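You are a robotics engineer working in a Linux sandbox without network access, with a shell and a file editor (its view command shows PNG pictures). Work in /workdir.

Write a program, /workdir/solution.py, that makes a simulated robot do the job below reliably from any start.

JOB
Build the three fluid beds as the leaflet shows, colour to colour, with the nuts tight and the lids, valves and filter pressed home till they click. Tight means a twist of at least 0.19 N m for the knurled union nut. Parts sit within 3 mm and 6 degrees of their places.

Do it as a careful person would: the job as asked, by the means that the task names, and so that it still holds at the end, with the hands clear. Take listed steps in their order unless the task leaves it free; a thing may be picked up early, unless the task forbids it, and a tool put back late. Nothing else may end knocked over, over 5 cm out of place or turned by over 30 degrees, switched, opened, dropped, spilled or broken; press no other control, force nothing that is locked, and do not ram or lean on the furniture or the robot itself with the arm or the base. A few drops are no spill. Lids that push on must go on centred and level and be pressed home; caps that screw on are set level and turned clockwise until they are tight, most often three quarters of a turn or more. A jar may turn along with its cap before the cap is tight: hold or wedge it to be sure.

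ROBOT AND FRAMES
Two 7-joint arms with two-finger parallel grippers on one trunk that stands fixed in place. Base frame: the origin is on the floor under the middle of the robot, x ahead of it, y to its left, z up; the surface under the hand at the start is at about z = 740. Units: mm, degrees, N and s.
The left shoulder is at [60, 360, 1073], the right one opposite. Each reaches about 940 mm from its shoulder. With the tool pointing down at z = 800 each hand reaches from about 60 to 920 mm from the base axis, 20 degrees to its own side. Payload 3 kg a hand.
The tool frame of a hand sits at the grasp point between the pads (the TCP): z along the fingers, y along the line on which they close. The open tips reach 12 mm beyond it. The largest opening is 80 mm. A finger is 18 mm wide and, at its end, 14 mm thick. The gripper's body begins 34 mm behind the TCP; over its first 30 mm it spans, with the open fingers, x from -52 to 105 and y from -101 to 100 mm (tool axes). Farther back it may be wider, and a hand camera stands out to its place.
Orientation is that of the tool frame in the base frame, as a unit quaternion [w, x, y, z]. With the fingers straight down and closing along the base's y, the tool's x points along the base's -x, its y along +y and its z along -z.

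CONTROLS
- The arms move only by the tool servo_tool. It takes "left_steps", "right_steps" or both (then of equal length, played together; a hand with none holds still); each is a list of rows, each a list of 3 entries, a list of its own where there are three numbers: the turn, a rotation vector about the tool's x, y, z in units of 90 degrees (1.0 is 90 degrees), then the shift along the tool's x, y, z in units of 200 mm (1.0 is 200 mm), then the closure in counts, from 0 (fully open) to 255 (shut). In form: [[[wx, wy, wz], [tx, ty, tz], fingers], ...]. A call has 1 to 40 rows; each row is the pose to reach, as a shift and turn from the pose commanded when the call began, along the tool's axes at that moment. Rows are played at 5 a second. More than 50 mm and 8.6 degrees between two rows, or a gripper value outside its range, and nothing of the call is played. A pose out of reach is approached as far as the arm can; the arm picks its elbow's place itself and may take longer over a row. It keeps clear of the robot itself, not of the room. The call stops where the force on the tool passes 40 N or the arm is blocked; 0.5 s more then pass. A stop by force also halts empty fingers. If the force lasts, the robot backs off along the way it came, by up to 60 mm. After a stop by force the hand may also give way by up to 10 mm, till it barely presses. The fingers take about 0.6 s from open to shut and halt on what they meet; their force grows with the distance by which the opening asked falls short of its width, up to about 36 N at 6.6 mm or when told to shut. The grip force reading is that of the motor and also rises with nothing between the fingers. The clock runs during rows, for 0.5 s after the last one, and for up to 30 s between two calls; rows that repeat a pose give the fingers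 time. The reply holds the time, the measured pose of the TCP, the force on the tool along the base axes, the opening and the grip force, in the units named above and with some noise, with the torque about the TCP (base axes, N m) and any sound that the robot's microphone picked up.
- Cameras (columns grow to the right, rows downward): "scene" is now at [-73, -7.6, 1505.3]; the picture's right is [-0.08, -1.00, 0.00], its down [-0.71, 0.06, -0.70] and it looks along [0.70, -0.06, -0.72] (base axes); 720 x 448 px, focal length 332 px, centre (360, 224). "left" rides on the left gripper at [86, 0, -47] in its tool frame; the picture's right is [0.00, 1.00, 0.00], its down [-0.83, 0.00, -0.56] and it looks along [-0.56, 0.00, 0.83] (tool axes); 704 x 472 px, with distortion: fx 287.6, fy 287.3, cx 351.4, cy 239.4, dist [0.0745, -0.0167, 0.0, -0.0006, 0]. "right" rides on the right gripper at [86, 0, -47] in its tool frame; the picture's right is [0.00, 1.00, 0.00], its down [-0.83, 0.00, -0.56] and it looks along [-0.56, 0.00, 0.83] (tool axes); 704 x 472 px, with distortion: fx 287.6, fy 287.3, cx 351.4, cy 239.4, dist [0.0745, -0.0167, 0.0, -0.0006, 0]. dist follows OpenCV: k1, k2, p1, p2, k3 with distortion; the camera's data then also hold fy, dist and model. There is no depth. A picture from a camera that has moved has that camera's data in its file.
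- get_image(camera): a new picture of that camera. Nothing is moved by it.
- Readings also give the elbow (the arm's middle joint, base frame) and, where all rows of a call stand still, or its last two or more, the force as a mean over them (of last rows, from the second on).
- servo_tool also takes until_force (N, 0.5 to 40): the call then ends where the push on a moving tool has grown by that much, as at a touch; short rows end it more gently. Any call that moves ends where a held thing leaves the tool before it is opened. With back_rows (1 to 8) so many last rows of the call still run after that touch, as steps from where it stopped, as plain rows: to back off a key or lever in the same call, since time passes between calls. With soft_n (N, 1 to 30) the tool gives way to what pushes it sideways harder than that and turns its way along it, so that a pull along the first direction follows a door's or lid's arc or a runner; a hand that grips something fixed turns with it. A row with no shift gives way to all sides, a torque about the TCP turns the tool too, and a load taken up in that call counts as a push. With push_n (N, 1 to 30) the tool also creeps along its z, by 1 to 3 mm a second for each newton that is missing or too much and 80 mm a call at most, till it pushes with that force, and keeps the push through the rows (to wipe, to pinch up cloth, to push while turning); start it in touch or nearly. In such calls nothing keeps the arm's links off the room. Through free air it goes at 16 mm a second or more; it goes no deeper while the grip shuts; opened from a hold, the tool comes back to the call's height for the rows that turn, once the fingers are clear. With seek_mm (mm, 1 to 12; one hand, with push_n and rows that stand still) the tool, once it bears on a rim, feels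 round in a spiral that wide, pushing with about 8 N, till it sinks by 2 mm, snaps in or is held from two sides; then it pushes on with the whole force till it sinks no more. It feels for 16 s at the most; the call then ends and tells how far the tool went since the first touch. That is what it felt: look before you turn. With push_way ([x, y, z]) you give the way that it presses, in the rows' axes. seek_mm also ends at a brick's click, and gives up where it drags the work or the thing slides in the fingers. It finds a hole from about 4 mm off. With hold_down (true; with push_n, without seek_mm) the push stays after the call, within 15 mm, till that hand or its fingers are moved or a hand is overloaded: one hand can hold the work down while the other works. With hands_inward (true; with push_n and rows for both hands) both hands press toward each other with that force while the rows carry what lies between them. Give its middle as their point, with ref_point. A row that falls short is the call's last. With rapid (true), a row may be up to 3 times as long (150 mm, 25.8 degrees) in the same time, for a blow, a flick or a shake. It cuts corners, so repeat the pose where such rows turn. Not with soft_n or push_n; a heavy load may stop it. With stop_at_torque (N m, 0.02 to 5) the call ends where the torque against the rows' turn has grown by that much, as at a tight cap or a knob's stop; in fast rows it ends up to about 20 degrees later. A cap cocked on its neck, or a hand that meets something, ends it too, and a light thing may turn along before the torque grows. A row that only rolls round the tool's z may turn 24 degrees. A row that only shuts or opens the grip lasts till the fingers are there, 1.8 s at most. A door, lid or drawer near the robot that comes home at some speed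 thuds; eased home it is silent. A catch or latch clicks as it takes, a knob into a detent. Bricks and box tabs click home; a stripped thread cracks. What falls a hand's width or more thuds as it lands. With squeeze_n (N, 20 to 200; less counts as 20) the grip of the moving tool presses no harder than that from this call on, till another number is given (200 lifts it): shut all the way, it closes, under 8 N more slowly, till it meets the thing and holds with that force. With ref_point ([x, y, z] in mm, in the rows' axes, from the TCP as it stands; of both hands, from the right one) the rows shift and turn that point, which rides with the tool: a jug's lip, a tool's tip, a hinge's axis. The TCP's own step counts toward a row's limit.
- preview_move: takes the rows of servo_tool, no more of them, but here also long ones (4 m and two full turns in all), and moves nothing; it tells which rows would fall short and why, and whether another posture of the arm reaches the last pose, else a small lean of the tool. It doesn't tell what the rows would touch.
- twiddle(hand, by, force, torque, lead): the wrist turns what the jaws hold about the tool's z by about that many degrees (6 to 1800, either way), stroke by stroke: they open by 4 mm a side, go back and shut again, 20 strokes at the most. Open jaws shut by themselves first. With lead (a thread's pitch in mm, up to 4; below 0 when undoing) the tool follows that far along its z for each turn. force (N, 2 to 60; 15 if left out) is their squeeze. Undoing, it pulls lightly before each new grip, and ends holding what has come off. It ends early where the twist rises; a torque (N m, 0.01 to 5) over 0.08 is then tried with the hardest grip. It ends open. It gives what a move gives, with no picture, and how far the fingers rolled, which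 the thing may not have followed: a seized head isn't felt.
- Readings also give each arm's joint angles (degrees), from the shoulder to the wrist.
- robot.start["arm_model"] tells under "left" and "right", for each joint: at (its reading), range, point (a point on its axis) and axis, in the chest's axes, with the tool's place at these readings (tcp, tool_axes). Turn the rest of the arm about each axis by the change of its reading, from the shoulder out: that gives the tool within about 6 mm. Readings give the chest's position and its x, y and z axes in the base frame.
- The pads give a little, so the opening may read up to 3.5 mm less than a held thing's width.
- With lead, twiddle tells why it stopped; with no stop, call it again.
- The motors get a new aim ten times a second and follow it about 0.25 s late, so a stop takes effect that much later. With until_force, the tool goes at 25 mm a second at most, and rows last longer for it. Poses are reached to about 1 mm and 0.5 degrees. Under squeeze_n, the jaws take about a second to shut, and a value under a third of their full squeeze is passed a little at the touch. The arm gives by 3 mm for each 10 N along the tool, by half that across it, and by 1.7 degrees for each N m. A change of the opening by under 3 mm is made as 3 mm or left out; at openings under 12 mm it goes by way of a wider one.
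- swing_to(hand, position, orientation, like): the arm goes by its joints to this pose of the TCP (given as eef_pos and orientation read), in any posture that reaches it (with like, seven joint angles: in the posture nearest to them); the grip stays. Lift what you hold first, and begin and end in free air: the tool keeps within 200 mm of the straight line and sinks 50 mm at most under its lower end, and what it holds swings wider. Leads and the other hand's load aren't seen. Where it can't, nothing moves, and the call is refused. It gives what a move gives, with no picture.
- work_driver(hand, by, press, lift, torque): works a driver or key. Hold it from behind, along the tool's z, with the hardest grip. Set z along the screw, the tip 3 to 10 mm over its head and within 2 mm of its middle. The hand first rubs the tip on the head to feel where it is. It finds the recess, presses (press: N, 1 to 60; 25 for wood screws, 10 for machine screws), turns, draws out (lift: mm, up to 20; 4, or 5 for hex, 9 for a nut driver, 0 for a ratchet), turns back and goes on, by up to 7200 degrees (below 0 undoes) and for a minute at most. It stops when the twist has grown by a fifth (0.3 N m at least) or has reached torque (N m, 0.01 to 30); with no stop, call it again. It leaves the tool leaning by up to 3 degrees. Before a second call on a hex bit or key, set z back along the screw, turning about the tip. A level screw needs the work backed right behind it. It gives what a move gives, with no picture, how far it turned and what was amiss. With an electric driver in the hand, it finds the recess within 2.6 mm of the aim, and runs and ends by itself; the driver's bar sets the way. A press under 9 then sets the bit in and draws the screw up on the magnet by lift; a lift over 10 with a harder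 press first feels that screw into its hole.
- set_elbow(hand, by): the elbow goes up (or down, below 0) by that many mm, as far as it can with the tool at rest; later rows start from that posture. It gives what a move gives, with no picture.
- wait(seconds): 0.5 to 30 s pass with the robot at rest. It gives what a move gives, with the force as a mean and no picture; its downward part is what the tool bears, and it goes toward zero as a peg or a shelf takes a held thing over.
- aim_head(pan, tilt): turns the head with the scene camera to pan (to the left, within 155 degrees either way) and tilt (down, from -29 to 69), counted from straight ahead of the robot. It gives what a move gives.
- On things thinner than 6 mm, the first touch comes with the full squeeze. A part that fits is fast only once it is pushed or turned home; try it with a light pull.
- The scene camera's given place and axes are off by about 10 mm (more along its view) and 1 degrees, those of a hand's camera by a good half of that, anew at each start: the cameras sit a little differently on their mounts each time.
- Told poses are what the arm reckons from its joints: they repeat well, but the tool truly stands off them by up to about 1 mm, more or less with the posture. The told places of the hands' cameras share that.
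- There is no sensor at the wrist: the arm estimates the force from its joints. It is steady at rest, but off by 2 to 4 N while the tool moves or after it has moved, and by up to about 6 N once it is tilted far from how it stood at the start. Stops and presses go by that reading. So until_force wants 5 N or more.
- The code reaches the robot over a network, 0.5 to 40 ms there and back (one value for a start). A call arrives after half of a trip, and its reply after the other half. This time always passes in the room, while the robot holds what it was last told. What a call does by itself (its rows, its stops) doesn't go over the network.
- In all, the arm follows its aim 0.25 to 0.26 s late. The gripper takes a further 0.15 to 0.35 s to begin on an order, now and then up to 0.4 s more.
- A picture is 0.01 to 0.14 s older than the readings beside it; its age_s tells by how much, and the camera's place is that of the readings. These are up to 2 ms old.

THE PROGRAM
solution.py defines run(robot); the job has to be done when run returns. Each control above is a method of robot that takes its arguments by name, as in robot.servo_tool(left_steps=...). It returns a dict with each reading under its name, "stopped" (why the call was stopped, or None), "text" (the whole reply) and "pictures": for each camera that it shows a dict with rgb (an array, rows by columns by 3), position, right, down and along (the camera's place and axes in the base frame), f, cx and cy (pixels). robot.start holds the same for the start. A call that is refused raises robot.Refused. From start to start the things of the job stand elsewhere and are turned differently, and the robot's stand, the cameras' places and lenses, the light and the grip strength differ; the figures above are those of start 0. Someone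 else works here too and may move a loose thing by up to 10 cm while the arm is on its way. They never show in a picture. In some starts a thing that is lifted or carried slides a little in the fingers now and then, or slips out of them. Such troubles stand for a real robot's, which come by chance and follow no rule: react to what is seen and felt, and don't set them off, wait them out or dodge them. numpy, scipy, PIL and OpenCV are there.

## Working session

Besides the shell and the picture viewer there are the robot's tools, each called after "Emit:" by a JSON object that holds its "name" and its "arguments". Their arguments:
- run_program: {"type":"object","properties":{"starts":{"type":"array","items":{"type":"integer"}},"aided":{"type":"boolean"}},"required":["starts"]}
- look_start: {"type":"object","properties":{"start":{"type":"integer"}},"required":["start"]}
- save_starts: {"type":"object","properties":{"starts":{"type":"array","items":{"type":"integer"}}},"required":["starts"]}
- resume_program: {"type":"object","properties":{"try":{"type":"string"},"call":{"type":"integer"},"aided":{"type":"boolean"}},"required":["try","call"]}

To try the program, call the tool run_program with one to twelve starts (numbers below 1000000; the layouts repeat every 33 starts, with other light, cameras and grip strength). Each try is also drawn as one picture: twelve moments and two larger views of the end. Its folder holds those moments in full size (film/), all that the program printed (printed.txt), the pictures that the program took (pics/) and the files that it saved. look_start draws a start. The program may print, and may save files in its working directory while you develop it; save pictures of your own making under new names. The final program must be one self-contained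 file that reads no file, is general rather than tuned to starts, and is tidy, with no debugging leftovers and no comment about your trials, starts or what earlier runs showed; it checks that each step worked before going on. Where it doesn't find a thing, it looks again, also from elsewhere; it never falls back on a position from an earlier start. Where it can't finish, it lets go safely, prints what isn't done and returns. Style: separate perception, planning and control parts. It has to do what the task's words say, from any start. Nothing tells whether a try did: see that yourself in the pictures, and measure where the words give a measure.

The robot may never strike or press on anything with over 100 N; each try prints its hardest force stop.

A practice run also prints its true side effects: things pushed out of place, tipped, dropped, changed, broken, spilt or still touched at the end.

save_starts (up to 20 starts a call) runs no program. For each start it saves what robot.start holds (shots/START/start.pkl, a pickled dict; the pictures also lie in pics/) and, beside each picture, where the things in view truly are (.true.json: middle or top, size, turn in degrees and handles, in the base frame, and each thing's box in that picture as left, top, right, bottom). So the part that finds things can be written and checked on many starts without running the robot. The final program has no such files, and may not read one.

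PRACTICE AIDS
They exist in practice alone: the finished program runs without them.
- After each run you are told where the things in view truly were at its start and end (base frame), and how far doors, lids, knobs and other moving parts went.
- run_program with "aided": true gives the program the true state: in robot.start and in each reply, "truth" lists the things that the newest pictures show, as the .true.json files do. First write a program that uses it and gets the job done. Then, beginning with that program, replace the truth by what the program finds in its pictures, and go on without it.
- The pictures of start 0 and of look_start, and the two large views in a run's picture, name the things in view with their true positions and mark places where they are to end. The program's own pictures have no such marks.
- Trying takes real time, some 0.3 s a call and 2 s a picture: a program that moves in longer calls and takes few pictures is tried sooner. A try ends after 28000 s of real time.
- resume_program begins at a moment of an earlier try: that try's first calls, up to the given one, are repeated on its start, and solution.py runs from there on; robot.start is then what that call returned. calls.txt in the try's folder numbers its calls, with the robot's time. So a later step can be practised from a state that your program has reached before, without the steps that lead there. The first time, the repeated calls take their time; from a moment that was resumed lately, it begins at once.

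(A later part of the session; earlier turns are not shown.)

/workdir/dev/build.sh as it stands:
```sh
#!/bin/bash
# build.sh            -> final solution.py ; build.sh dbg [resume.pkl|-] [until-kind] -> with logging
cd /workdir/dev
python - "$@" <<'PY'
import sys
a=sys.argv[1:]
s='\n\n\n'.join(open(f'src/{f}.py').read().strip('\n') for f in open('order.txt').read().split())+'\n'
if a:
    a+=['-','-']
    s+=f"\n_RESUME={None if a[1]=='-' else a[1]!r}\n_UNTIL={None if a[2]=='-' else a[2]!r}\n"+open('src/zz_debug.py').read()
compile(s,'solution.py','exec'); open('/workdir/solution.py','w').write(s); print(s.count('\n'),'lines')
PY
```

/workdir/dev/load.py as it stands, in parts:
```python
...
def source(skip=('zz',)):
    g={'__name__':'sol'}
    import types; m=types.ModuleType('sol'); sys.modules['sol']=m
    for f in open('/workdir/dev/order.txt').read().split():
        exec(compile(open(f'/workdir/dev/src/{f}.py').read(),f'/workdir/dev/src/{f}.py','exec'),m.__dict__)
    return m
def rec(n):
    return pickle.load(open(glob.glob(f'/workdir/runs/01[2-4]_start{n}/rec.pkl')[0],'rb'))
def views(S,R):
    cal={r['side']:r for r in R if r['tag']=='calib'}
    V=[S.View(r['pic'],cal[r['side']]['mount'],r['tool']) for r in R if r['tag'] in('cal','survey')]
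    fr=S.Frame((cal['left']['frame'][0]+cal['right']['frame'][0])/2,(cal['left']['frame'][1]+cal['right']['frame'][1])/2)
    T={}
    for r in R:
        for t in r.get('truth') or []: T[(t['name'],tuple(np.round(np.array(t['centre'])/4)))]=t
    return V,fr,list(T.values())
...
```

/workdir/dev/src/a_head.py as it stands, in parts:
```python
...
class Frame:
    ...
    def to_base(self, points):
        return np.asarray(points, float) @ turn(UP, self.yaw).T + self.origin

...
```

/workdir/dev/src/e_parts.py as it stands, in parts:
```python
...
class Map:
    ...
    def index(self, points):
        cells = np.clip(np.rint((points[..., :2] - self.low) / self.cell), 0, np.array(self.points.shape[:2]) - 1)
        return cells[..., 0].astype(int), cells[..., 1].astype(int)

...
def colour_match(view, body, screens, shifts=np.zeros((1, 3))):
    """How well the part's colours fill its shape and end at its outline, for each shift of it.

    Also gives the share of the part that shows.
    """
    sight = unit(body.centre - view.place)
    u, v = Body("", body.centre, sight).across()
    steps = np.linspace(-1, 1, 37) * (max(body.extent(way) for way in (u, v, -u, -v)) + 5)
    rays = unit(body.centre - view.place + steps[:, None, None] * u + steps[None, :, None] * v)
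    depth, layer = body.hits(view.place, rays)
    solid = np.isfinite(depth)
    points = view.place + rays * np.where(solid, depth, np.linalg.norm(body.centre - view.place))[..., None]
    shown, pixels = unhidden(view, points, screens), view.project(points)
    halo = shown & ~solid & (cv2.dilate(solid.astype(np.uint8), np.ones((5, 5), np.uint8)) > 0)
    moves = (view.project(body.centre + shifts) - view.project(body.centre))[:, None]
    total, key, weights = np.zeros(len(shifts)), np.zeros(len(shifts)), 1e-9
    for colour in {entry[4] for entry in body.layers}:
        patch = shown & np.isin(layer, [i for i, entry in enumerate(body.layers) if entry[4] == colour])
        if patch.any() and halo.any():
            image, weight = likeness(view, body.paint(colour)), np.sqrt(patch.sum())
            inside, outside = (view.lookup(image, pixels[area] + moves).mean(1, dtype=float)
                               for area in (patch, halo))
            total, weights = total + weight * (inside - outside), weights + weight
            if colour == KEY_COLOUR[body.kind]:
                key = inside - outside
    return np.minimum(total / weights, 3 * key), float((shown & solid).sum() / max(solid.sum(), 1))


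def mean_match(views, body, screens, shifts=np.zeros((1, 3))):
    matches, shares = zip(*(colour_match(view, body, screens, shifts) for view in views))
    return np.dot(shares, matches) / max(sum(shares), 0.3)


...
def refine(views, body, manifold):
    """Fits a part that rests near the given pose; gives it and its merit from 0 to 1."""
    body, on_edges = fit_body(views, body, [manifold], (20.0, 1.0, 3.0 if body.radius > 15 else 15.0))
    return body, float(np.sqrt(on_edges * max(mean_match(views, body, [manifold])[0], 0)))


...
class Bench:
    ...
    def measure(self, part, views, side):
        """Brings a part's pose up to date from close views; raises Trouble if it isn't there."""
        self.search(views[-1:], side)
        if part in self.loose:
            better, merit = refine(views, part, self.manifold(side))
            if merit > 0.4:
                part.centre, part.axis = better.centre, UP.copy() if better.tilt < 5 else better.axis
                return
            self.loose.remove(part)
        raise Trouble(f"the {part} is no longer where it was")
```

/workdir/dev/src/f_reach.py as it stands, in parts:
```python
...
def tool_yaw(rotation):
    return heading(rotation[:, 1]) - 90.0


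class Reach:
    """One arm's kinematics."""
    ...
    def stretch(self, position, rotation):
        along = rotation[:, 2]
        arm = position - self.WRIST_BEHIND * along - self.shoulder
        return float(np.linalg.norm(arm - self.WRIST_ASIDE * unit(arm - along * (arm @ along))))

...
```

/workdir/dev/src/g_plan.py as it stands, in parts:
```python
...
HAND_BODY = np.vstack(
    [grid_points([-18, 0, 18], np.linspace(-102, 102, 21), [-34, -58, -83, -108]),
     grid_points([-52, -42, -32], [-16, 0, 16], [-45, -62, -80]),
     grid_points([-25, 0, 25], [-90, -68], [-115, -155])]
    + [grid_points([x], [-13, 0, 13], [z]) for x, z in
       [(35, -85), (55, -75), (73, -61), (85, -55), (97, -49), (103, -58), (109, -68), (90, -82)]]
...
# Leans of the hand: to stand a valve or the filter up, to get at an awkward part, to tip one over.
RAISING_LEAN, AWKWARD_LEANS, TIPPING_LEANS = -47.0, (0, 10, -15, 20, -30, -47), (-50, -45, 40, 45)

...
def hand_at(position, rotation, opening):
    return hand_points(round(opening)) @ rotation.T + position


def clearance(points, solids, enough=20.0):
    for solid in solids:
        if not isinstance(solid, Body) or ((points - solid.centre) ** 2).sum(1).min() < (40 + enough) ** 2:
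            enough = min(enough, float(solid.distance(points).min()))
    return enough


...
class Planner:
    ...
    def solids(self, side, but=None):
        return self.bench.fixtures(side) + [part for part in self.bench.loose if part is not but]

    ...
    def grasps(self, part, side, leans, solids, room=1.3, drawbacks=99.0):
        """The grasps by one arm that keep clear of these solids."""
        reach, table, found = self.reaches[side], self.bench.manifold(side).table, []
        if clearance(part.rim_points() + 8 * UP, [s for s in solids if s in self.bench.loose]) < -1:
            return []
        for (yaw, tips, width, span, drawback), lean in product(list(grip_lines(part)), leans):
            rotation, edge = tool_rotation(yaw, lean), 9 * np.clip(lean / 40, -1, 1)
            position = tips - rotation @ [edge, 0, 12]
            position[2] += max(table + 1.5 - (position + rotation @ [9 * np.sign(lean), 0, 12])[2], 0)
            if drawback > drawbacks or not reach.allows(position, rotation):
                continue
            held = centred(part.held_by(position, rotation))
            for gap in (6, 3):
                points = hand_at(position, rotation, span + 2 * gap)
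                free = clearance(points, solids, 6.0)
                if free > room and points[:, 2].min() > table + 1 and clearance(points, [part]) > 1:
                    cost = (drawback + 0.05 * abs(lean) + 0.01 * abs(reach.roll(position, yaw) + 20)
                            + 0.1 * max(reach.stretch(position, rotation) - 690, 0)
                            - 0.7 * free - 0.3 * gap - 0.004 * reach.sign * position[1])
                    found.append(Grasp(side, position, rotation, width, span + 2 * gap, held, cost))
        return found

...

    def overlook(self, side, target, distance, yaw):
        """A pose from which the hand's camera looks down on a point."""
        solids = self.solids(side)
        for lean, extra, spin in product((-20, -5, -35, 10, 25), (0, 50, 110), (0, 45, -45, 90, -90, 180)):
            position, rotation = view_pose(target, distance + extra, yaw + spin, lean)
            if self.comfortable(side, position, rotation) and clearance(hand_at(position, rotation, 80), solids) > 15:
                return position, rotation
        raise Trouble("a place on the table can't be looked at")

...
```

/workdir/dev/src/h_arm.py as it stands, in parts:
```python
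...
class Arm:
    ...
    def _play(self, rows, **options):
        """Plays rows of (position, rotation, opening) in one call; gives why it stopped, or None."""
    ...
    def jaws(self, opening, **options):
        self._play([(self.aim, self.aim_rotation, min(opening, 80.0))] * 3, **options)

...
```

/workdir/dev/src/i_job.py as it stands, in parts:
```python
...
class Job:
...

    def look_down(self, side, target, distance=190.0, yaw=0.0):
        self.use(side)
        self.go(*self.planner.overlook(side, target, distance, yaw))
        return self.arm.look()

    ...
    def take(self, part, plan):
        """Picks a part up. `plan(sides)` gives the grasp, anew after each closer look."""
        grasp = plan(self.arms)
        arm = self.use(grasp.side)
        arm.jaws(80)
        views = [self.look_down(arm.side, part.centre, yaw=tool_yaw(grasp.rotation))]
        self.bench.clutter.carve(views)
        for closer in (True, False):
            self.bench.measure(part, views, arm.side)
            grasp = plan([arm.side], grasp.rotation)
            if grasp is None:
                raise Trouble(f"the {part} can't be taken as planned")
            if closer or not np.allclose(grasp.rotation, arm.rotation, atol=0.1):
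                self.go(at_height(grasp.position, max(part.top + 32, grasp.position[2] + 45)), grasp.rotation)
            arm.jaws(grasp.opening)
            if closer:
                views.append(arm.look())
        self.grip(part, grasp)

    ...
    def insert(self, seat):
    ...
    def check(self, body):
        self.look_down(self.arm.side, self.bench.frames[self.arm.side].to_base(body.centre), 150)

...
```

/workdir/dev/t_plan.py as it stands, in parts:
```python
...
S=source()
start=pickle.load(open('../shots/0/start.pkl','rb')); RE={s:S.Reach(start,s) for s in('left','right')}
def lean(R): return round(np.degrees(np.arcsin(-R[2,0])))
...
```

```bash
cd /workdir && wc -l dev/src/*.py | tr '\n' ' '; echo; grep -n "fit disc" runs/014_start6/log.txt | head -2; awk '/fit disc/{c++} c==1' runs/014_start6/log.txt | cut -c1-170 | sed 's/  */ /g'; grep -E "lined|->" runs/014_start6/log.txt | sed 's/  */ /g' | cut -c1-200 | grep lined
```

```text
  144 dev/src/a_head.py    52 dev/src/b2_colour.py   119 dev/src/b_view.py   126 dev/src/c_body.py   179 dev/src/d_manifold.py   318 dev/src/e_parts.py    92 dev/src/f_reach.py   316 dev/src/g_plan.py   125 dev/src/h_arm.py   312 dev/src/i_job.py    98 dev/src/zz_debug.py  1881 total 
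62:  59     72   fit disc [ 0. 95.  8.] t0 h0
101:  83    114   fit disc [0. 0. 8.] t0 h0
 59 72 fit disc [ 0. 95. 8.] t0 h0
 59 72 take disc [641.3 464.7 745. ] t1 h-101 
 60 84 . servo l 3 [506.7 345.3 966.3] F [-0.2 1.4 0.6] Mz -0.04 w 80.1 q [-15 2 16 130 0 68 2] 
 61 86 . servo l 11 [694.8 450.6 860.8] F [0.5 2.9 2.1] Mz 0.09 w 80.1 q [-16 42 12 86 -16 72 -13] 
 62 86 look take
 62 86 measure disc [641.3 464.7 745. ] t1 h-101 left
 62 86 -> disc [641.6 465.4 744.3] t0 h0 true [641.0, 466.0, 745.0] tilt 0 err [ 0.6 -0.6 -0.7]
 63 89 . servo l 7 [641.7 466. 801.5] F [0.8 0. 1.2] Mz 0.09 w 80.1 q [-24 33 13 117 -14 32 -16] 
 64 90 . servo l 3 [641.6 465.9 801.6] F [0.9 0. 1.2] Mz 0.09 w 56.1 q [-24 33 13 117 -14 32 -16] 
 65 90 look take
 65 90 measure disc [641.6 465.4 744.3] t0 h0 left
 65 90 -> disc [641.7 465.4 744.4] t0 h0 true [641.0, 466.0, 745.0] tilt 0 err [ 0.7 -0.6 -0.6]
 66 92 . servo l 3 [641.6 465.9 801.6] F [0.8 0. 1.1] Mz 0.09 w 56.1 q [-24 33 13 117 -14 32 -16] 
 66 92 grip disc [641.7 465.4 744.4] t0 h0 
 67 94 . servo l 10 until_f [642. 465.9 757.1] F [0.8 1.7 2.3] Mz 0.03 w 56.1 q [-22 39 11 115 -15 28 -15] 
 68 95 . servo l 1 [642. 466. 757.1] F [0.8 1.6 2.2] Mz 0.03 w 56.1 q [-22 39 11 115 -15 28 -15] 
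 69 96 . servo l 3 [641.9 465.3 757.3] F [0. 1.7 1.8] Mz 0.01 w 56.1 q [-22 39 11 116 -15 27 -15] 
 70 98 . servo l 3 [641.9 465.3 757.3] F [0. 1.7 1.8] Mz 0.0 w 43.2 q [-22 39 11 116 -15 27 -15] 
 71 99 . servo l 3 [641.8 464.6 786.7] F [1.2 0.4 0.1] Mz -0.05 w 43.2 q [-23 35 12 117 -14 30 -16] 
 71 99 held disc [ 0.3 0. 12.9] t180 h-180 yaw -15 lean 0 open 57
 71 99 insert disc [ 0. 95. 8.] t0 h0
 71 99 line_up disc [ 0. 95. 8.] t0 h0
 72 103 . servo l 18 [627.7 129.8 825. ] F [0.4 1.9 1.2] Mz -0.04 w 43.2 q [ 7 33 15 113 -14 36 31] 
 73 104 . servo l 2 [627.8 130. 825.2] F [0.5 1.9 1.3] Mz -0.03 w 43.2 q [ 7 33 15 113 -14 36 31] 
 74 104 look line_up
 74 104 lined disc [ 0.3 0. 12.9] t180 h180 true [627.0, 131.0, 813.0] tilt 0 err [ 0.6 -1. -0.7] aim [627.9 130.1 776.2] nominal [627.5 129.9 776.2]
 75 105 . servo l 4 [628.7 129.9 812.9] F [-1.2 0.4 1.8] Mz -0.03 w 43.2 q [ 8 34 14 112 -14 35 31] 
 76 106 . servo l 3 [628. 130.4 812.5] F [-0.4 0. 0.8] Mz 0.03 w 43.2 q [ 8 34 14 113 -14 34 32] 
 77 108 . servo l 3 [628. 130.3 812.4] F [-0.6 -0.1 0.3] Mz -0.03 w 43.2 q [ 8 34 14 113 -14 35 31] 
 78 109 . servo l 5 until_f [627.8 129.7 804.5] F [-0.7 -0.7 1.6] Mz 0.05 w 43.2 q [ 8 35 14 112 -14 34 32] 
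 79 110 . servo l 1 [627.8 129.8 804.5] F [-1. -0.8 1.5] Mz 0.05 w 43.2 q [ 8 35 14 112 -14 34 32] 
 80 111 . servo l 3 [628.1 130.2 804.4] F [0. 0.1 0.9] Mz 0.03 w 53.1 q [ 8 35 14 112 -14 34 32] 
 81 112 . servo l 2 [627.6 130.2 819.3] F [0.6 0.4 1.3] Mz -0.03 w 53.1 q [ 8 33 14 113 -14 35 31] 
 81 112 check disc [ 0. 95. 8.] t0 h0
 82 114 . servo l 6 [684.8 129.9 852. ] F [-0.9 0.8 0.8] Mz 0.14 w 53.1 q [ 5 48 18 78 -7 74 23] 
 83 114 look check
 83 114 CKPT 1 0
 83 114 persist disc [0. 0. 8.] t0 h0
 83 114 find_missing [684.8 129.9 852. ]
 74 104 lined disc [ 0.3 0. 12.9] t180 h180 true [627.0, 131.0, 813.0] tilt 0 err [ 0.6 -1. -0.7] aim [627.9 130.1 776.2] nominal [627.5 129.9 776.2]
 98 136 lined disc [ 0.4 0. 12.1] t180 h-180 true [627.0, 36.0, 813.0] tilt 0 err [ 0.4 -0.6 -0.9] aim [627.6 34.8 776.3] nominal [627.5 34.9 776.2]
 122 166 lined disc [-0.1 -0. 12.8] t180 h-180 true [627.0, -58.0, 813.0] tilt 0 err [ 0.7 -0.7 -0.6] aim [627.5 -60.1 776.3] nominal [627.5 -60.1 776.2]
 147 203 lined ring [-0.1 -0. 12.8] t180 h-0 true [627.0, 131.0, 813.0] tilt 0 err [ 0.8 -0.7 -1.4] aim [627.6 129.9 785.3] nominal [627.5 129.9 785.2]
 169 235 lined ring [ 0.1 0. 12.6] t180 h180 true [627.0, 36.0, 813.0] tilt 0 err [ 1. -0.8 -1.7] aim [627.6 34.8 785.3] nominal [627.5 34.9 785.2]
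 195 270 lined ring [ 0.4 0. 12.3] t180 h-0 true [628.0, -59.0, 812.0] tilt 0 err [-0.2 -0.4 -0.5] aim [627.5 -59.9 785.4] nominal [627.5 -60.1 785.2]
```

```bash
cd /workdir/dev && python - <<'EOF'
s=open('src/e_parts.py').read()
s=s.replace('''    total, key, weights = np.zeros(len(shifts)), np.zeros(len(shifts)), 1e-9
''','''    total, key, weights, share = np.zeros(len(shifts)), np.zeros(len(shifts)), 1e-9, 0.0
''')
s=s.replace('''                key = inside - outside
    return np.minimum(total / weights, 3 * key), float((shown & solid).sum() / max(solid.sum(), 1))''','''                key, share = inside - outside, min((shown & solid).sum() / solid.sum(), 7 * patch.sum() / solid.sum())
    return np.minimum(total / weights, 3 * key), float(share)''')
s=s.replace('''    Also gives the share of the part that shows.''','''    Also gives how fully the part and its key colour show, from 0 to 1.''')
s=s.replace('''    return body, float(np.sqrt(on_edges * max(mean_match(views, body, [manifold])[0], 0)))''','''    return body, float(np.sqrt(on_edges * max(mean_match(views, body, [manifold])[0], 0.25 * on_edges)))''')
s=s.replace('if merit > 0.4:','if merit > 0.36:')
open('src/e_parts.py','w').write(s)
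s=open('src/g_plan.py').read()
s=s.replace('def overlook(self, side, target, distance, yaw):','def overlook(self, side, target, distance, yaw, slanting):')
s=s.replace('''        for lean, extra, spin in product((-20, -5, -35, 10, 25),''','''        leans = (5, 20, -48, -10) if slanting else (-20, -5, -35, 10, 25)
        for lean, extra, spin in product(leans,''')
open('src/g_plan.py','w').write(s)
s=open('src/i_job.py').read()
s=s.replace('distance=190.0, yaw=0.0):','distance=190.0, yaw=0.0, slanting=False):').replace('overlook(side, target, distance, yaw))','overlook(side, target, distance, yaw, slanting))')
s=s.replace('yaw=tool_yaw(grasp.rotation))]','yaw=tool_yaw(grasp.rotation), slanting=part.kind == "tube")]')
s=s.replace('to_base(body.centre), 150)','to_base(body.centre), 150,\n                       slanting=body.kind not in ("disc", "ring"))')
open('src/i_job.py','w').write(s)
s=open('src/h_arm.py').read()
s=s.replace('''        self._play([(self.aim, self.aim_rotation, min(opening, 80.0))] * 3, **options)''','''        if abs(opening - self.opening) > 0.5:
            self._play([(self.aim, self.aim_rotation, min(opening, 80.0))] * 2, **options)''')
open('src/h_arm.py','w').write(s)
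EOF
cat > /tmp/t.py <<'EOF'
import sys; sys.path.insert(0,'/workdir/dev')
from load import *
S=source()
start=pickle.load(open('../shots/0/start.pkl','rb')); RE={s:S.Reach(start,s) for s in('left','right')}
B=pickle.load(open('/tmp/bench10.pkl','rb')); P=S.Planner(B,RE)
t=max(B.loose,key=lambda p:p.centre[0])
print([t for t in views(S,rec(10))[2] if 'bed leaf' in t['name']])
for lean in (-47,30,40,50):
    for g in P.grasps(t,'right',[lean],[]):
        if g.opening<50: print(lean,round(S.tool_yaw(g.rotation)),round(RE['right'].stretch(g.position,g.rotation)),[(type(s).__name__,round(c,1)) for s in P.solids('right',t) if (c:=S.clearance(S.hand_at(g.position,g.rotation,g.opening),[s]))<8])
for x in range(960,840,-12): print(x,[int(B.clutter.heights[B.clutter.patch.index(np.array([x,y,0.]))]) for y in range(-190,-370,-12)])
EOF
python /tmp/t.py; grep CKPT ../runs/014_start6/log.txt | tail -1
```

```text
[{'name': 'fluid bed leaflet', 'centre': [952.0, -17.0, 873.0], 'size': [420.0, 193.0, 265.0], 'yaw': -89.0, 'tilt': 0, 'foot_top_z': [740.0, 1005.0]}]
-47 -210 702 [('Clutter', -4.0)]
-47 -195 694 [('Clutter', -4.0)]
-47 -180 693 [('Clutter', -4.0)]
30 0 712 [('Clutter', -4.0)]
40 0 698 [('Clutter', -4.0)]
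40 15 699 [('Clutter', -4.0)]
40 30 706 []
40 -30 710 [('Clutter', -4.0)]
40 -15 701 [('Clutter', -4.0)]
50 0 692 [('Clutter', -4.0), ('Body', -3.0)]
50 15 692 [('Clutter', 0.0), ('Body', -2.8)]
50 30 696 []
50 45 710 []
50 -30 700 [('Clutter', -4.0)]
50 -15 693 [('Clutter', -4.0), ('Body', -3.1)]
960 [280, 280, 280, 280, 0, 0, 0, 0, 0, 0, 0, 0, 0, 0, 0]
948 [280, 280, 280, 280, 0, 0, 0, 0, 0, 0, 0, 0, 0, 0, 0]
936 [280, 280, 280, 280, 0, 0, 0, 0, 0, 0, 0, 0, 0, 0, 0]
924 [280, 280, 280, 280, 0, 0, 0, 0, 0, 0, 0, 0, 0, 0, 0]
912 [280, 280, 280, 108, 0, 0, 0, 0, 0, 0, 0, 0, 0, 0, 0]
900 [156, 280, 108, 84, 0, 0, 0, 0, 0, 0, 0, 0, 0, 0, 0]
888 [280, 120, 96, 60, 0, 0, 0, 0, 0, 0, 0, 0, 0, 0, 0]
876 [120, 108, 72, 48, 0, 0, 0, 0, 0, 0, 0, 0, 0, 0, 0]
864 [144, 72, 48, 24, 0, 0, 0, 0, 0, 0, 0, 0, 0, 0, 0]
852 [0, 0, 0, 0, 0, 0, 0, 0, 0, 0, 0, 0, 0, 0, 0]
 206    283   CKPT 6 0
```

```bash
cd /workdir/dev && python - <<'EOF'
s=open('src/g_plan.py').read()
s=s.replace('(0, 10, -15, 20, -30, -47), (-50','(0, 10, -15, 20, 30, -30, 42, -47), (-50')
s=s.replace('if free > room and points[:, 2].min() > table + 1 and','if free > room and points[-len(HAND_BODY):, 2].min() > table + 6 and')
open('src/g_plan.py','w').write(s)
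EOF
./build.sh dbg /workdir/runs/014_start6/ck206.pkl
```

```text
1896 lines
```

Emit:
{"name": "resume_program", "arguments": {"try": "014_start6", "call": 206, "aided": true}}

```text
start 6: the program ran to its end; ended at 3780 s after 1053 calls; force stops 1, the hardest at 40 N; side effects: none; picture: runs/015_start6/film.png
truly, at the start (base frame, mm): porous disc middle [515.0, 97.0, 745.0], turned -138.0 degrees; sealing ring middle [411.0, 113.0, 744.0], turned -13.0 degrees; powder tube middle [761.0, -228.0, 771.0], turned -17.0 degrees; porous disc middle [641.0, 466.0, 745.0], turned -92.0 degrees; sealing ring middle [840.0, 324.0, 744.0], turned 10.0 degrees; powder tube middle [559.0, -237.0, 771.0], turned -170.0 degrees; porous disc middle [477.0, 345.0, 745.0], turned 178.0 degrees; sealing ring middle [723.0, 246.0, 744.0], turned -3.0 degrees; powder tube middle [469.0, -101.0, 771.0], turned 1.0 degrees; knurled union nut middle [468.0, -375.0, 749.0], turned 138.0 degrees; dust lid middle [695.0, 150.0, 747.0], turned 42.0 degrees; needle valve middle [365.0, 46.0, 748.0], turned -152.0 degrees; knurled union nut middle [448.0, -16.0, 749.0], turned 47.0 degrees; dust lid middle [602.0, 309.0, 747.0], turned -67.0 degrees; needle valve middle [680.0, -146.0, 748.0], turned 175.0 degrees; knurled union nut middle [764.0, -398.0, 749.0], turned -138.0 degrees
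truly, at the end (base frame, mm): porous disc middle [628.0, -60.0, 776.0], turned -123.0 degrees; sealing ring middle [628.0, -60.0, 785.0], turned 47.0 degrees; powder tube middle [628.0, 130.0, 820.0], turned -45.0 degrees; porous disc middle [628.0, 130.0, 776.0], turned -74.0 degrees; sealing ring middle [628.0, 130.0, 785.0], turned 42.0 degrees; powder tube middle [628.0, 35.0, 820.0], turned 162.0 degrees; porous disc middle [627.0, 35.0, 776.0], turned -164.0 degrees; sealing ring middle [628.0, 35.0, 785.0], turned 23.0 degrees; powder tube middle [627.0, -60.0, 820.0], turned -59.0 degrees; knurled union nut middle [627.0, 35.0, 801.0], turned 165.0 degrees; dust lid middle [695.0, 150.0, 747.0], turned 42.0 degrees; knurled union nut middle [627.0, 130.0, 792.0], turned 32.0 degrees; dust lid middle [602.0, 309.0, 747.0], turned -67.0 degrees; needle valve middle [680.0, -146.0, 748.0], turned 175.0 degrees; knurled union nut middle [627.0, -60.0, 801.0], turned -104.0 degrees; dust lid middle [761.0, 363.0, 747.0], turned -59.0 degrees
Trying again: a nut doesn't come tight.
Trying again: a nut doesn't come tight.
Trying again: a nut doesn't come tight.
Trying again: a nut doesn't come tight.
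Trying again: a nut doesn't come tight.
Trying again: a nut doesn't come tight.
Giving up: a nut doesn't come tight.
ild
    self.build_step(kind)
    ~~~~~~~~~~~~~~~^^^^^^
  File "solution.py", line 1789, in build_step
    self.persist(self.tighten, nut)
    ~~~~~~~~~~~~^^^^^^^^^^^^^^^^^^^
  File "solution.py", line 1834, in g
    r=f(self,*a,**k)
  File "solution.py", line 1768, in persist
    return step(*arguments)
  File "solution.py", line 1834, in g
    r=f(self,*a,**k)
  File "solution.py", line 1740, in tighten
    raise Trouble("a nut doesn't come tight")
<run_path>.Trouble: a nut doesn't come tight

real 3370 cpu 151
```

```bash
cd /workdir
L=runs/015_start6/log.txt; grep -E "CKPT|TROUBLE|STOP.*40|tighten" $L | sed 's/  */ /g' | cut -c1-150 | head -14; grep lined $L | sed 's/  */ /g' | cut -c1-200;  awk '/tighten/{c++} c==1' $L | cut -c1-190 | sed 's/  */ /g; s/\. servo//' | awk 'NR<16 || (NR>52 && NR<72)'
```

```text
 206 0 CKPT 6 0
 233 352 CKPT 7 0
 257 384 CKPT 8 0
 279 412 CKPT 9 0
 303 448 CKPT 10 0
 322 479 . servo r 17 until_f [627.9 36.5 817.2] F [1.4 1.5 0.1] Mz 0.05 w 57.9 q [28 44 8 92 -8 45 -6] STOP stopped in row 17 (right hand): the force
 327 484 CKPT 11 0
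 355 525 CKPT 12 0
 355 525 tighten nut [ 0. 95. 32.7] t0 h0
 467 930 TROUBLE a nut doesn't come tight
 467 930 tighten nut [ 0. 95. 32.7] t0 h0
 608 1422 TROUBLE a nut doesn't come tight
 608 1422 tighten nut [ 0. 95. 32.7] t0 h0
 736 1893 TROUBLE a nut doesn't come tight
 222 340 lined purple tube [-0.1 -0. 20.7] t180 h180 true [626.0, 133.0, 839.0] tilt 0 err [-0.7 -0.2 0.3] aim [626.2 131. 820.1] nominal [626.4 130.9 820. ]
 246 372 lined green tube [ 0.1 -0. 21.2] t180 h-0 true [626.0, 36.0, 838.0] tilt 0 err [0. 0.3 0.4] aim [626.3 35.9 820.1] nominal [626.3 35.9 820. ]
 271 403 lined orange tube [-0. -0. 21.] t180 h-180 true [626.0, -59.0, 839.0] tilt 0 err [ 0.3 0.4 -0.4] aim [626.4 -59.1 820.1] nominal [626.2 -59.1 820. ]
 292 432 lined nut [ 0.2 0. 14.9] t180 h180 true [626.0, 130.0, 877.0] tilt 0 err [ 0.6 0.9 -0.6] aim [626.5 130.8 791.6] nominal [626.4 130.9 791.7]
 316 469 lined nut [-0.3 0. 14.1] t180 h-180 true [626.0, 36.0, 877.0] tilt 0 err [ 0. 0.1 -0.5] aim [626.6 36.1 791.9] nominal [626.3 35.9 791.7]
 344 510 lined nut [-0.3 0. 14.1] t180 h0 true [626.0, -60.0, 877.0] tilt 1 err [-0.6 -0.3 -1.1] aim [626.2 -58.9 792. ] nominal [626.2 -59.1 791.7]
 355 525 tighten nut [ 0. 95. 32.7] t0 h0
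 356 528  r 9 [605.1 135.7 926.1] F [-0.1 1.8 0.4] Mz -0.04 w 68.4 q [ 55 37 -12 91 -22 42 77] 
 357 530 . swing r 0 [605.2 136.4 926.5] F [-0.5 0. 1.4] Mz 0.03 w 68.4 q [ 95 55 -57 99 -10 26 83] 
 358 532  r 5 [605.1 137. 866.8] F [-0.7 1.6 1.3] Mz -0.13 w 68.4 q [ 92 62 -54 98 -8 23 86] 
 359 535  r 15 until_f [604.7 136.5 797.4] F [-0.8 -0.5 -0.3] Mz 0.04 w 68.4 q [ 90 70 -52 94 -7 20 90] 
 360 538  r 9 [604.4 126.8 796.7] F [ 0.3 -1.5 1.7] Mz -0.07 w 54.6 q [ 87 67 -51 104 -14 -6 80] 
 361 540  r 8 stop_at [608.3 143.6 796.3] F [-2.5 -5.3 1.6] Mz -0.03 w 54.6 q [ 85 75 -51 74 0 50 99] 
 362 546  r 13 [605.2 126.9 796.7] F [ 1.2 -3.5 1.8] Mz -0.16 w 55.2 q [ 87 67 -51 104 -13 -6 79] 
 363 548  r 8 stop_at [609.2 143. 796.3] F [-4.4 -4. 1.7] Mz -0.11 w 54.9 q [ 86 76 -52 74 1 51 99] 
 364 552  r 13 [605.3 127.2 797.5] F [ 1.1 -4.5 1. ] Mz -0.15 w 55.2 q [ 87 67 -51 104 -12 -6 78] 
 365 554  r 8 stop_at [608.7 143.4 796.9] F [-2.8 -6.4 0.9] Mz 0.1 w 54.9 q [ 86 76 -52 74 2 50 99] 
 366 559  r 13 [605.8 127.1 797.7] F [ 0.5 -3.2 2.4] Mz -0.23 w 55.2 q [ 87 67 -51 104 -11 -6 77] 
 367 561  r 8 stop_at [609. 143.5 797.2] F [-5.9 -9.1 2.3] Mz -0.14 w 54.9 q [ 86 76 -53 73 3 51 98] 
 368 566  r 13 [605.5 127. 797.9] F [ 0.3 -7.3 1.7] Mz -0.09 w 55.8 q [ 88 67 -51 104 -10 -6 76] 
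 369 568  r 8 stop_at [607.5 144.4 797.2] F [-10.7 -9.2 4.7] Mz -0.3 w 54.3 q [ 86 77 -53 73 3 52 98] 
 407 711  r 8 stop_at [612.8 140. 797.2] F [ -6.8 -12.4 4. ] Mz -0.18 w 57.3 q [ 89 81 -59 73 12 52 94] 
 408 716  r 13 [606.1 127.6 796.9] F [ -1.8 -13.6 3.7] Mz -0.26 w 56.1 q [ 88 68 -50 104 4 -6 64] 
 409 718  r 8 stop_at [608.5 144.5 796.3] F [ -9.3 -11.9 0.9] Mz -0.43 w 54.9 q [ 89 82 -59 72 13 52 94] 
 410 723  r 13 [606.2 127.3 797.7] F [-1.2 -8.6 0.3] Mz -0.49 w 55.8 q [ 88 68 -49 104 4 -6 63] 
 411 726  r 8 stop_at [609.3 143.7 797. ] F [ -7.5 -13.8 3. ] Mz -0.23 w 54.9 q [ 89 81 -59 73 13 52 93] 
 412 731  r 13 [606. 127.6 797.6] F [ 0.2 -12.3 1.4] Mz 0.03 w 56.1 q [ 88 68 -49 104 4 -6 63] 
 413 734  r 8 stop_at [608.7 144.4 796.9] F [ -7.1 -13. 2.6] Mz -0.16 w 54.9 q [ 89 82 -60 72 13 53 94] 
 414 738  r 13 [606.3 127.6 797.6] F [-1.3 -9.8 2. ] Mz -0.37 w 56.1 q [ 88 68 -49 104 5 -6 63] 
 415 741  r 8 stop_at [608.9 144.2 796.9] F [ -7.4 -13.9 0.4] Mz -0.18 w 54.9 q [ 89 82 -60 73 14 52 93] 
 416 746  r 13 [606.2 127.5 797.5] F [ -1.8 -10.1 2.3] Mz -0.26 w 55.8 q [ 88 68 -49 104 5 -6 62] 
 417 748  r 8 stop_at [608.9 143.9 797. ] F [ -5.3 -13. 0.9] Mz -0.16 w 54.9 q [ 90 82 -60 73 14 52 93] 
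 418 754  r 13 [606.3 127.5 797.4] F [ -1. -10.6 3.5] Mz -0.09 w 55.8 q [ 88 68 -49 104 6 -6 62] 
 419 756  r 8 stop_at [608.7 143.9 796.8] F [ -5.6 -12.4 0.4] Mz -0.46 w 54.9 q [ 90 82 -60 73 14 52 93] 
 420 761  r 13 [606.4 127.5 797.7] F [ -2.5 -11.4 1.2] Mz -0.45 w 55.8 q [ 88 68 -49 103 6 -5 62] 
 421 764  r 8 stop_at [609.4 143.8 797.1] F [ -8.4 -14.4 0.8] Mz -0.09 w 54.9 q [ 89 82 -60 72 15 53 93] 
 422 769  r 13 [605.6 127.2 797. ] F [ -1.8 -12.7 1.9] Mz -0.33 w 55.5 q [ 88 68 -49 104 7 -6 61] 
 423 771  r 8 stop_at [608.8 144.2 796.1] F [ -7.4 -15. 2.2] Mz -0.16 w 54.9 q [ 90 83 -61 72 15 53 92] 
 424 776  r 13 [606.1 127.5 798.1] F [ -1.2 -12.6 2. ] Mz -0.23 w 55.5 q [ 88 68 -49 104 7 -5 61] 
 425 779  r 8 stop_at [608.5 144.3 797.1] F [ -7.5 -11.3 1.8] Mz -0.54 w 54.6 q [ 90 82 -61 72 15 53 92] 
```

```bash
cd /workdir && L=runs/015_start6/log.txt; grep STOP $L | sed 's/  */ /g; s/\. servo//' | cut -c1-260 | head -5; grep -c STOP $L; stat -c '%n %y' runs/013_start*/rec.pkl | cut -c1-48 | sort -k3 | awk '{print $3}' | tr '\n' ' '; grep -n "40 N\|over 40" runs/015_start6/calls.txt | head -3 | cut -c1-300; sed -n 362,364p runs/015_start6/calls.txt | cut -c1-200;  awk '/tighten/{c++} c==3' $L | cut -c1-190 | sed 's/  */ /g; s/\. servo//' | head -14
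```

```text
 228 347  r 6 until_f [626.2 130.7 840.3] F [-0.2 1.5 0. ] Mz 0.14 w 39.9 q [37 52 5 73 -5 55 44] STOP stopped in row 6 (right hand): the force on the tool changed by as much as was asked; the commanded pose now lies on the row's line, as far along as the tool
 252 379  r 6 until_f [627. 35.8 841.3] F [-1.1 -1.4 0.2] Mz 0.14 w 39.9 q [32 41 3 92 -3 46 37] STOP stopped in row 6 (right hand): the force on the tool changed by as much as was asked; the commanded pose now lies on the row's line, as far along as the tool 
 274 408  r 6 until_f [626.9 -59.1 840.8] F [ 0.5 -0.3 0.8] Mz 0.13 w 39.6 q [ 27 34 1 106 -2 40 29] STOP stopped in row 6 (right hand): the force on the tool changed by as much as was asked; the commanded pose now lies on the row's line, as far along as the t
 322 479  r 17 until_f [627.9 36.5 817.2] F [1.4 1.5 0.1] Mz 0.05 w 57.9 q [28 44 8 92 -8 45 -6] STOP stopped in row 17 (right hand): the force on the tool passed its limit at 40 N (the readings are from after the stop); the commanded pose is now the measured 
 395 666  r 8 stop_at [598. 153.8 796.6] F [-11.4 -0.7 1.6] Mz -0.36 w 37.8 q [ 89 80 -57 72 10 54 96] STOP stopped in row 8 (right hand): the held thing left the tool; the commanded pose is now the measured one
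93
14:47:46.5799 14:47:49.7839 14:47:49.9319 14:47:49.9679 14:48:02.3599 14:48:02.9359 14:48:05.0079 14:48:07.907 362 545.5 s servo_tool
363 547.6 s servo_tool
364 552.4 s servo_tool
 608 1422 tighten nut [ 0. 95. 32.7] t0 h0
 609 1425  r 7 [604.6 136.4 926.6] F [ 1.4 0. -1.7] Mz -0.02 w 68.4 q [ 89 54 -55 91 27 43 49] 
 610 1426 . swing r 0 [605.4 136.6 926.7] F [-0.2 -1. 0.8] Mz 0.1 w 68.4 q [ 94 55 -57 99 -10 26 83] 
 611 1428  r 5 [604.7 136.3 867. ] F [-0.6 2. -0.7] Mz -0.2 w 68.4 q [ 92 62 -54 97 -8 24 86] 
 612 1431  r 16 until_f [604.6 135.9 796.9] F [-1. -0.3 -0.9] Mz 0.04 w 68.4 q [ 90 69 -52 94 -7 21 90] 
 613 1435  r 9 [604.1 126.6 796.5] F [-0.9 -1.4 0. ] Mz -0.08 w 54.6 q [ 87 67 -51 104 -15 -6 80] 
 614 1437  r 8 stop_at [597.7 152.1 796.1] F [-21.5 5.2 -4.1] Mz -0.17 w 36.6 q [ 86 75 -51 74 0 51 100] 
 615 1444  r 13 [612.1 127.8 798.9] F [ 0.4 14.4 2.8] Mz 0.14 w 57.6 q [ 86 67 -50 103 -14 -7 78] 
 616 1446  r 8 stop_at [609.5 136.1 798.5] F [-0.7 -0.7 0.3] Mz 0.01 w 57.0 q [ 90 71 -52 90 -4 26 91] STOP stopped in row 6 (right hand): the torque grew by the amount a
 617 1450  r 10 [605.4 126.9 797. ] F [-0.3 -2.2 1.7] Mz 0.03 w 55.2 q [ 87 67 -51 104 -12 -6 78] 
 618 1452  r 8 stop_at [602. 148.6 797.2] F [-19.3 -0.5 2.4] Mz -0.1 w 46.5 q [ 86 76 -52 74 2 51 99] 
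 619 1458  r 13 [610.8 127.8 797.2] F [0.8 8.5 2. ] Mz 0.16 w 57.3 q [ 86 67 -50 103 -12 -7 77] 
 620 1459  r 8 stop_at [604.2 130.2 797.1] F [-8.6 0.3 0. ] Mz -0.12 w 55.2 q [ 90 68 -52 101 -7 3 81] STOP stopped in row 4 (right hand): the torque grew by the amount 
 621 1463  r 7 [607.3 127.2 796. ] F [-1.8 -1.4 0.6] Mz 0.01 w 56.1 q [ 87 67 -51 103 -11 -6 76] 
```

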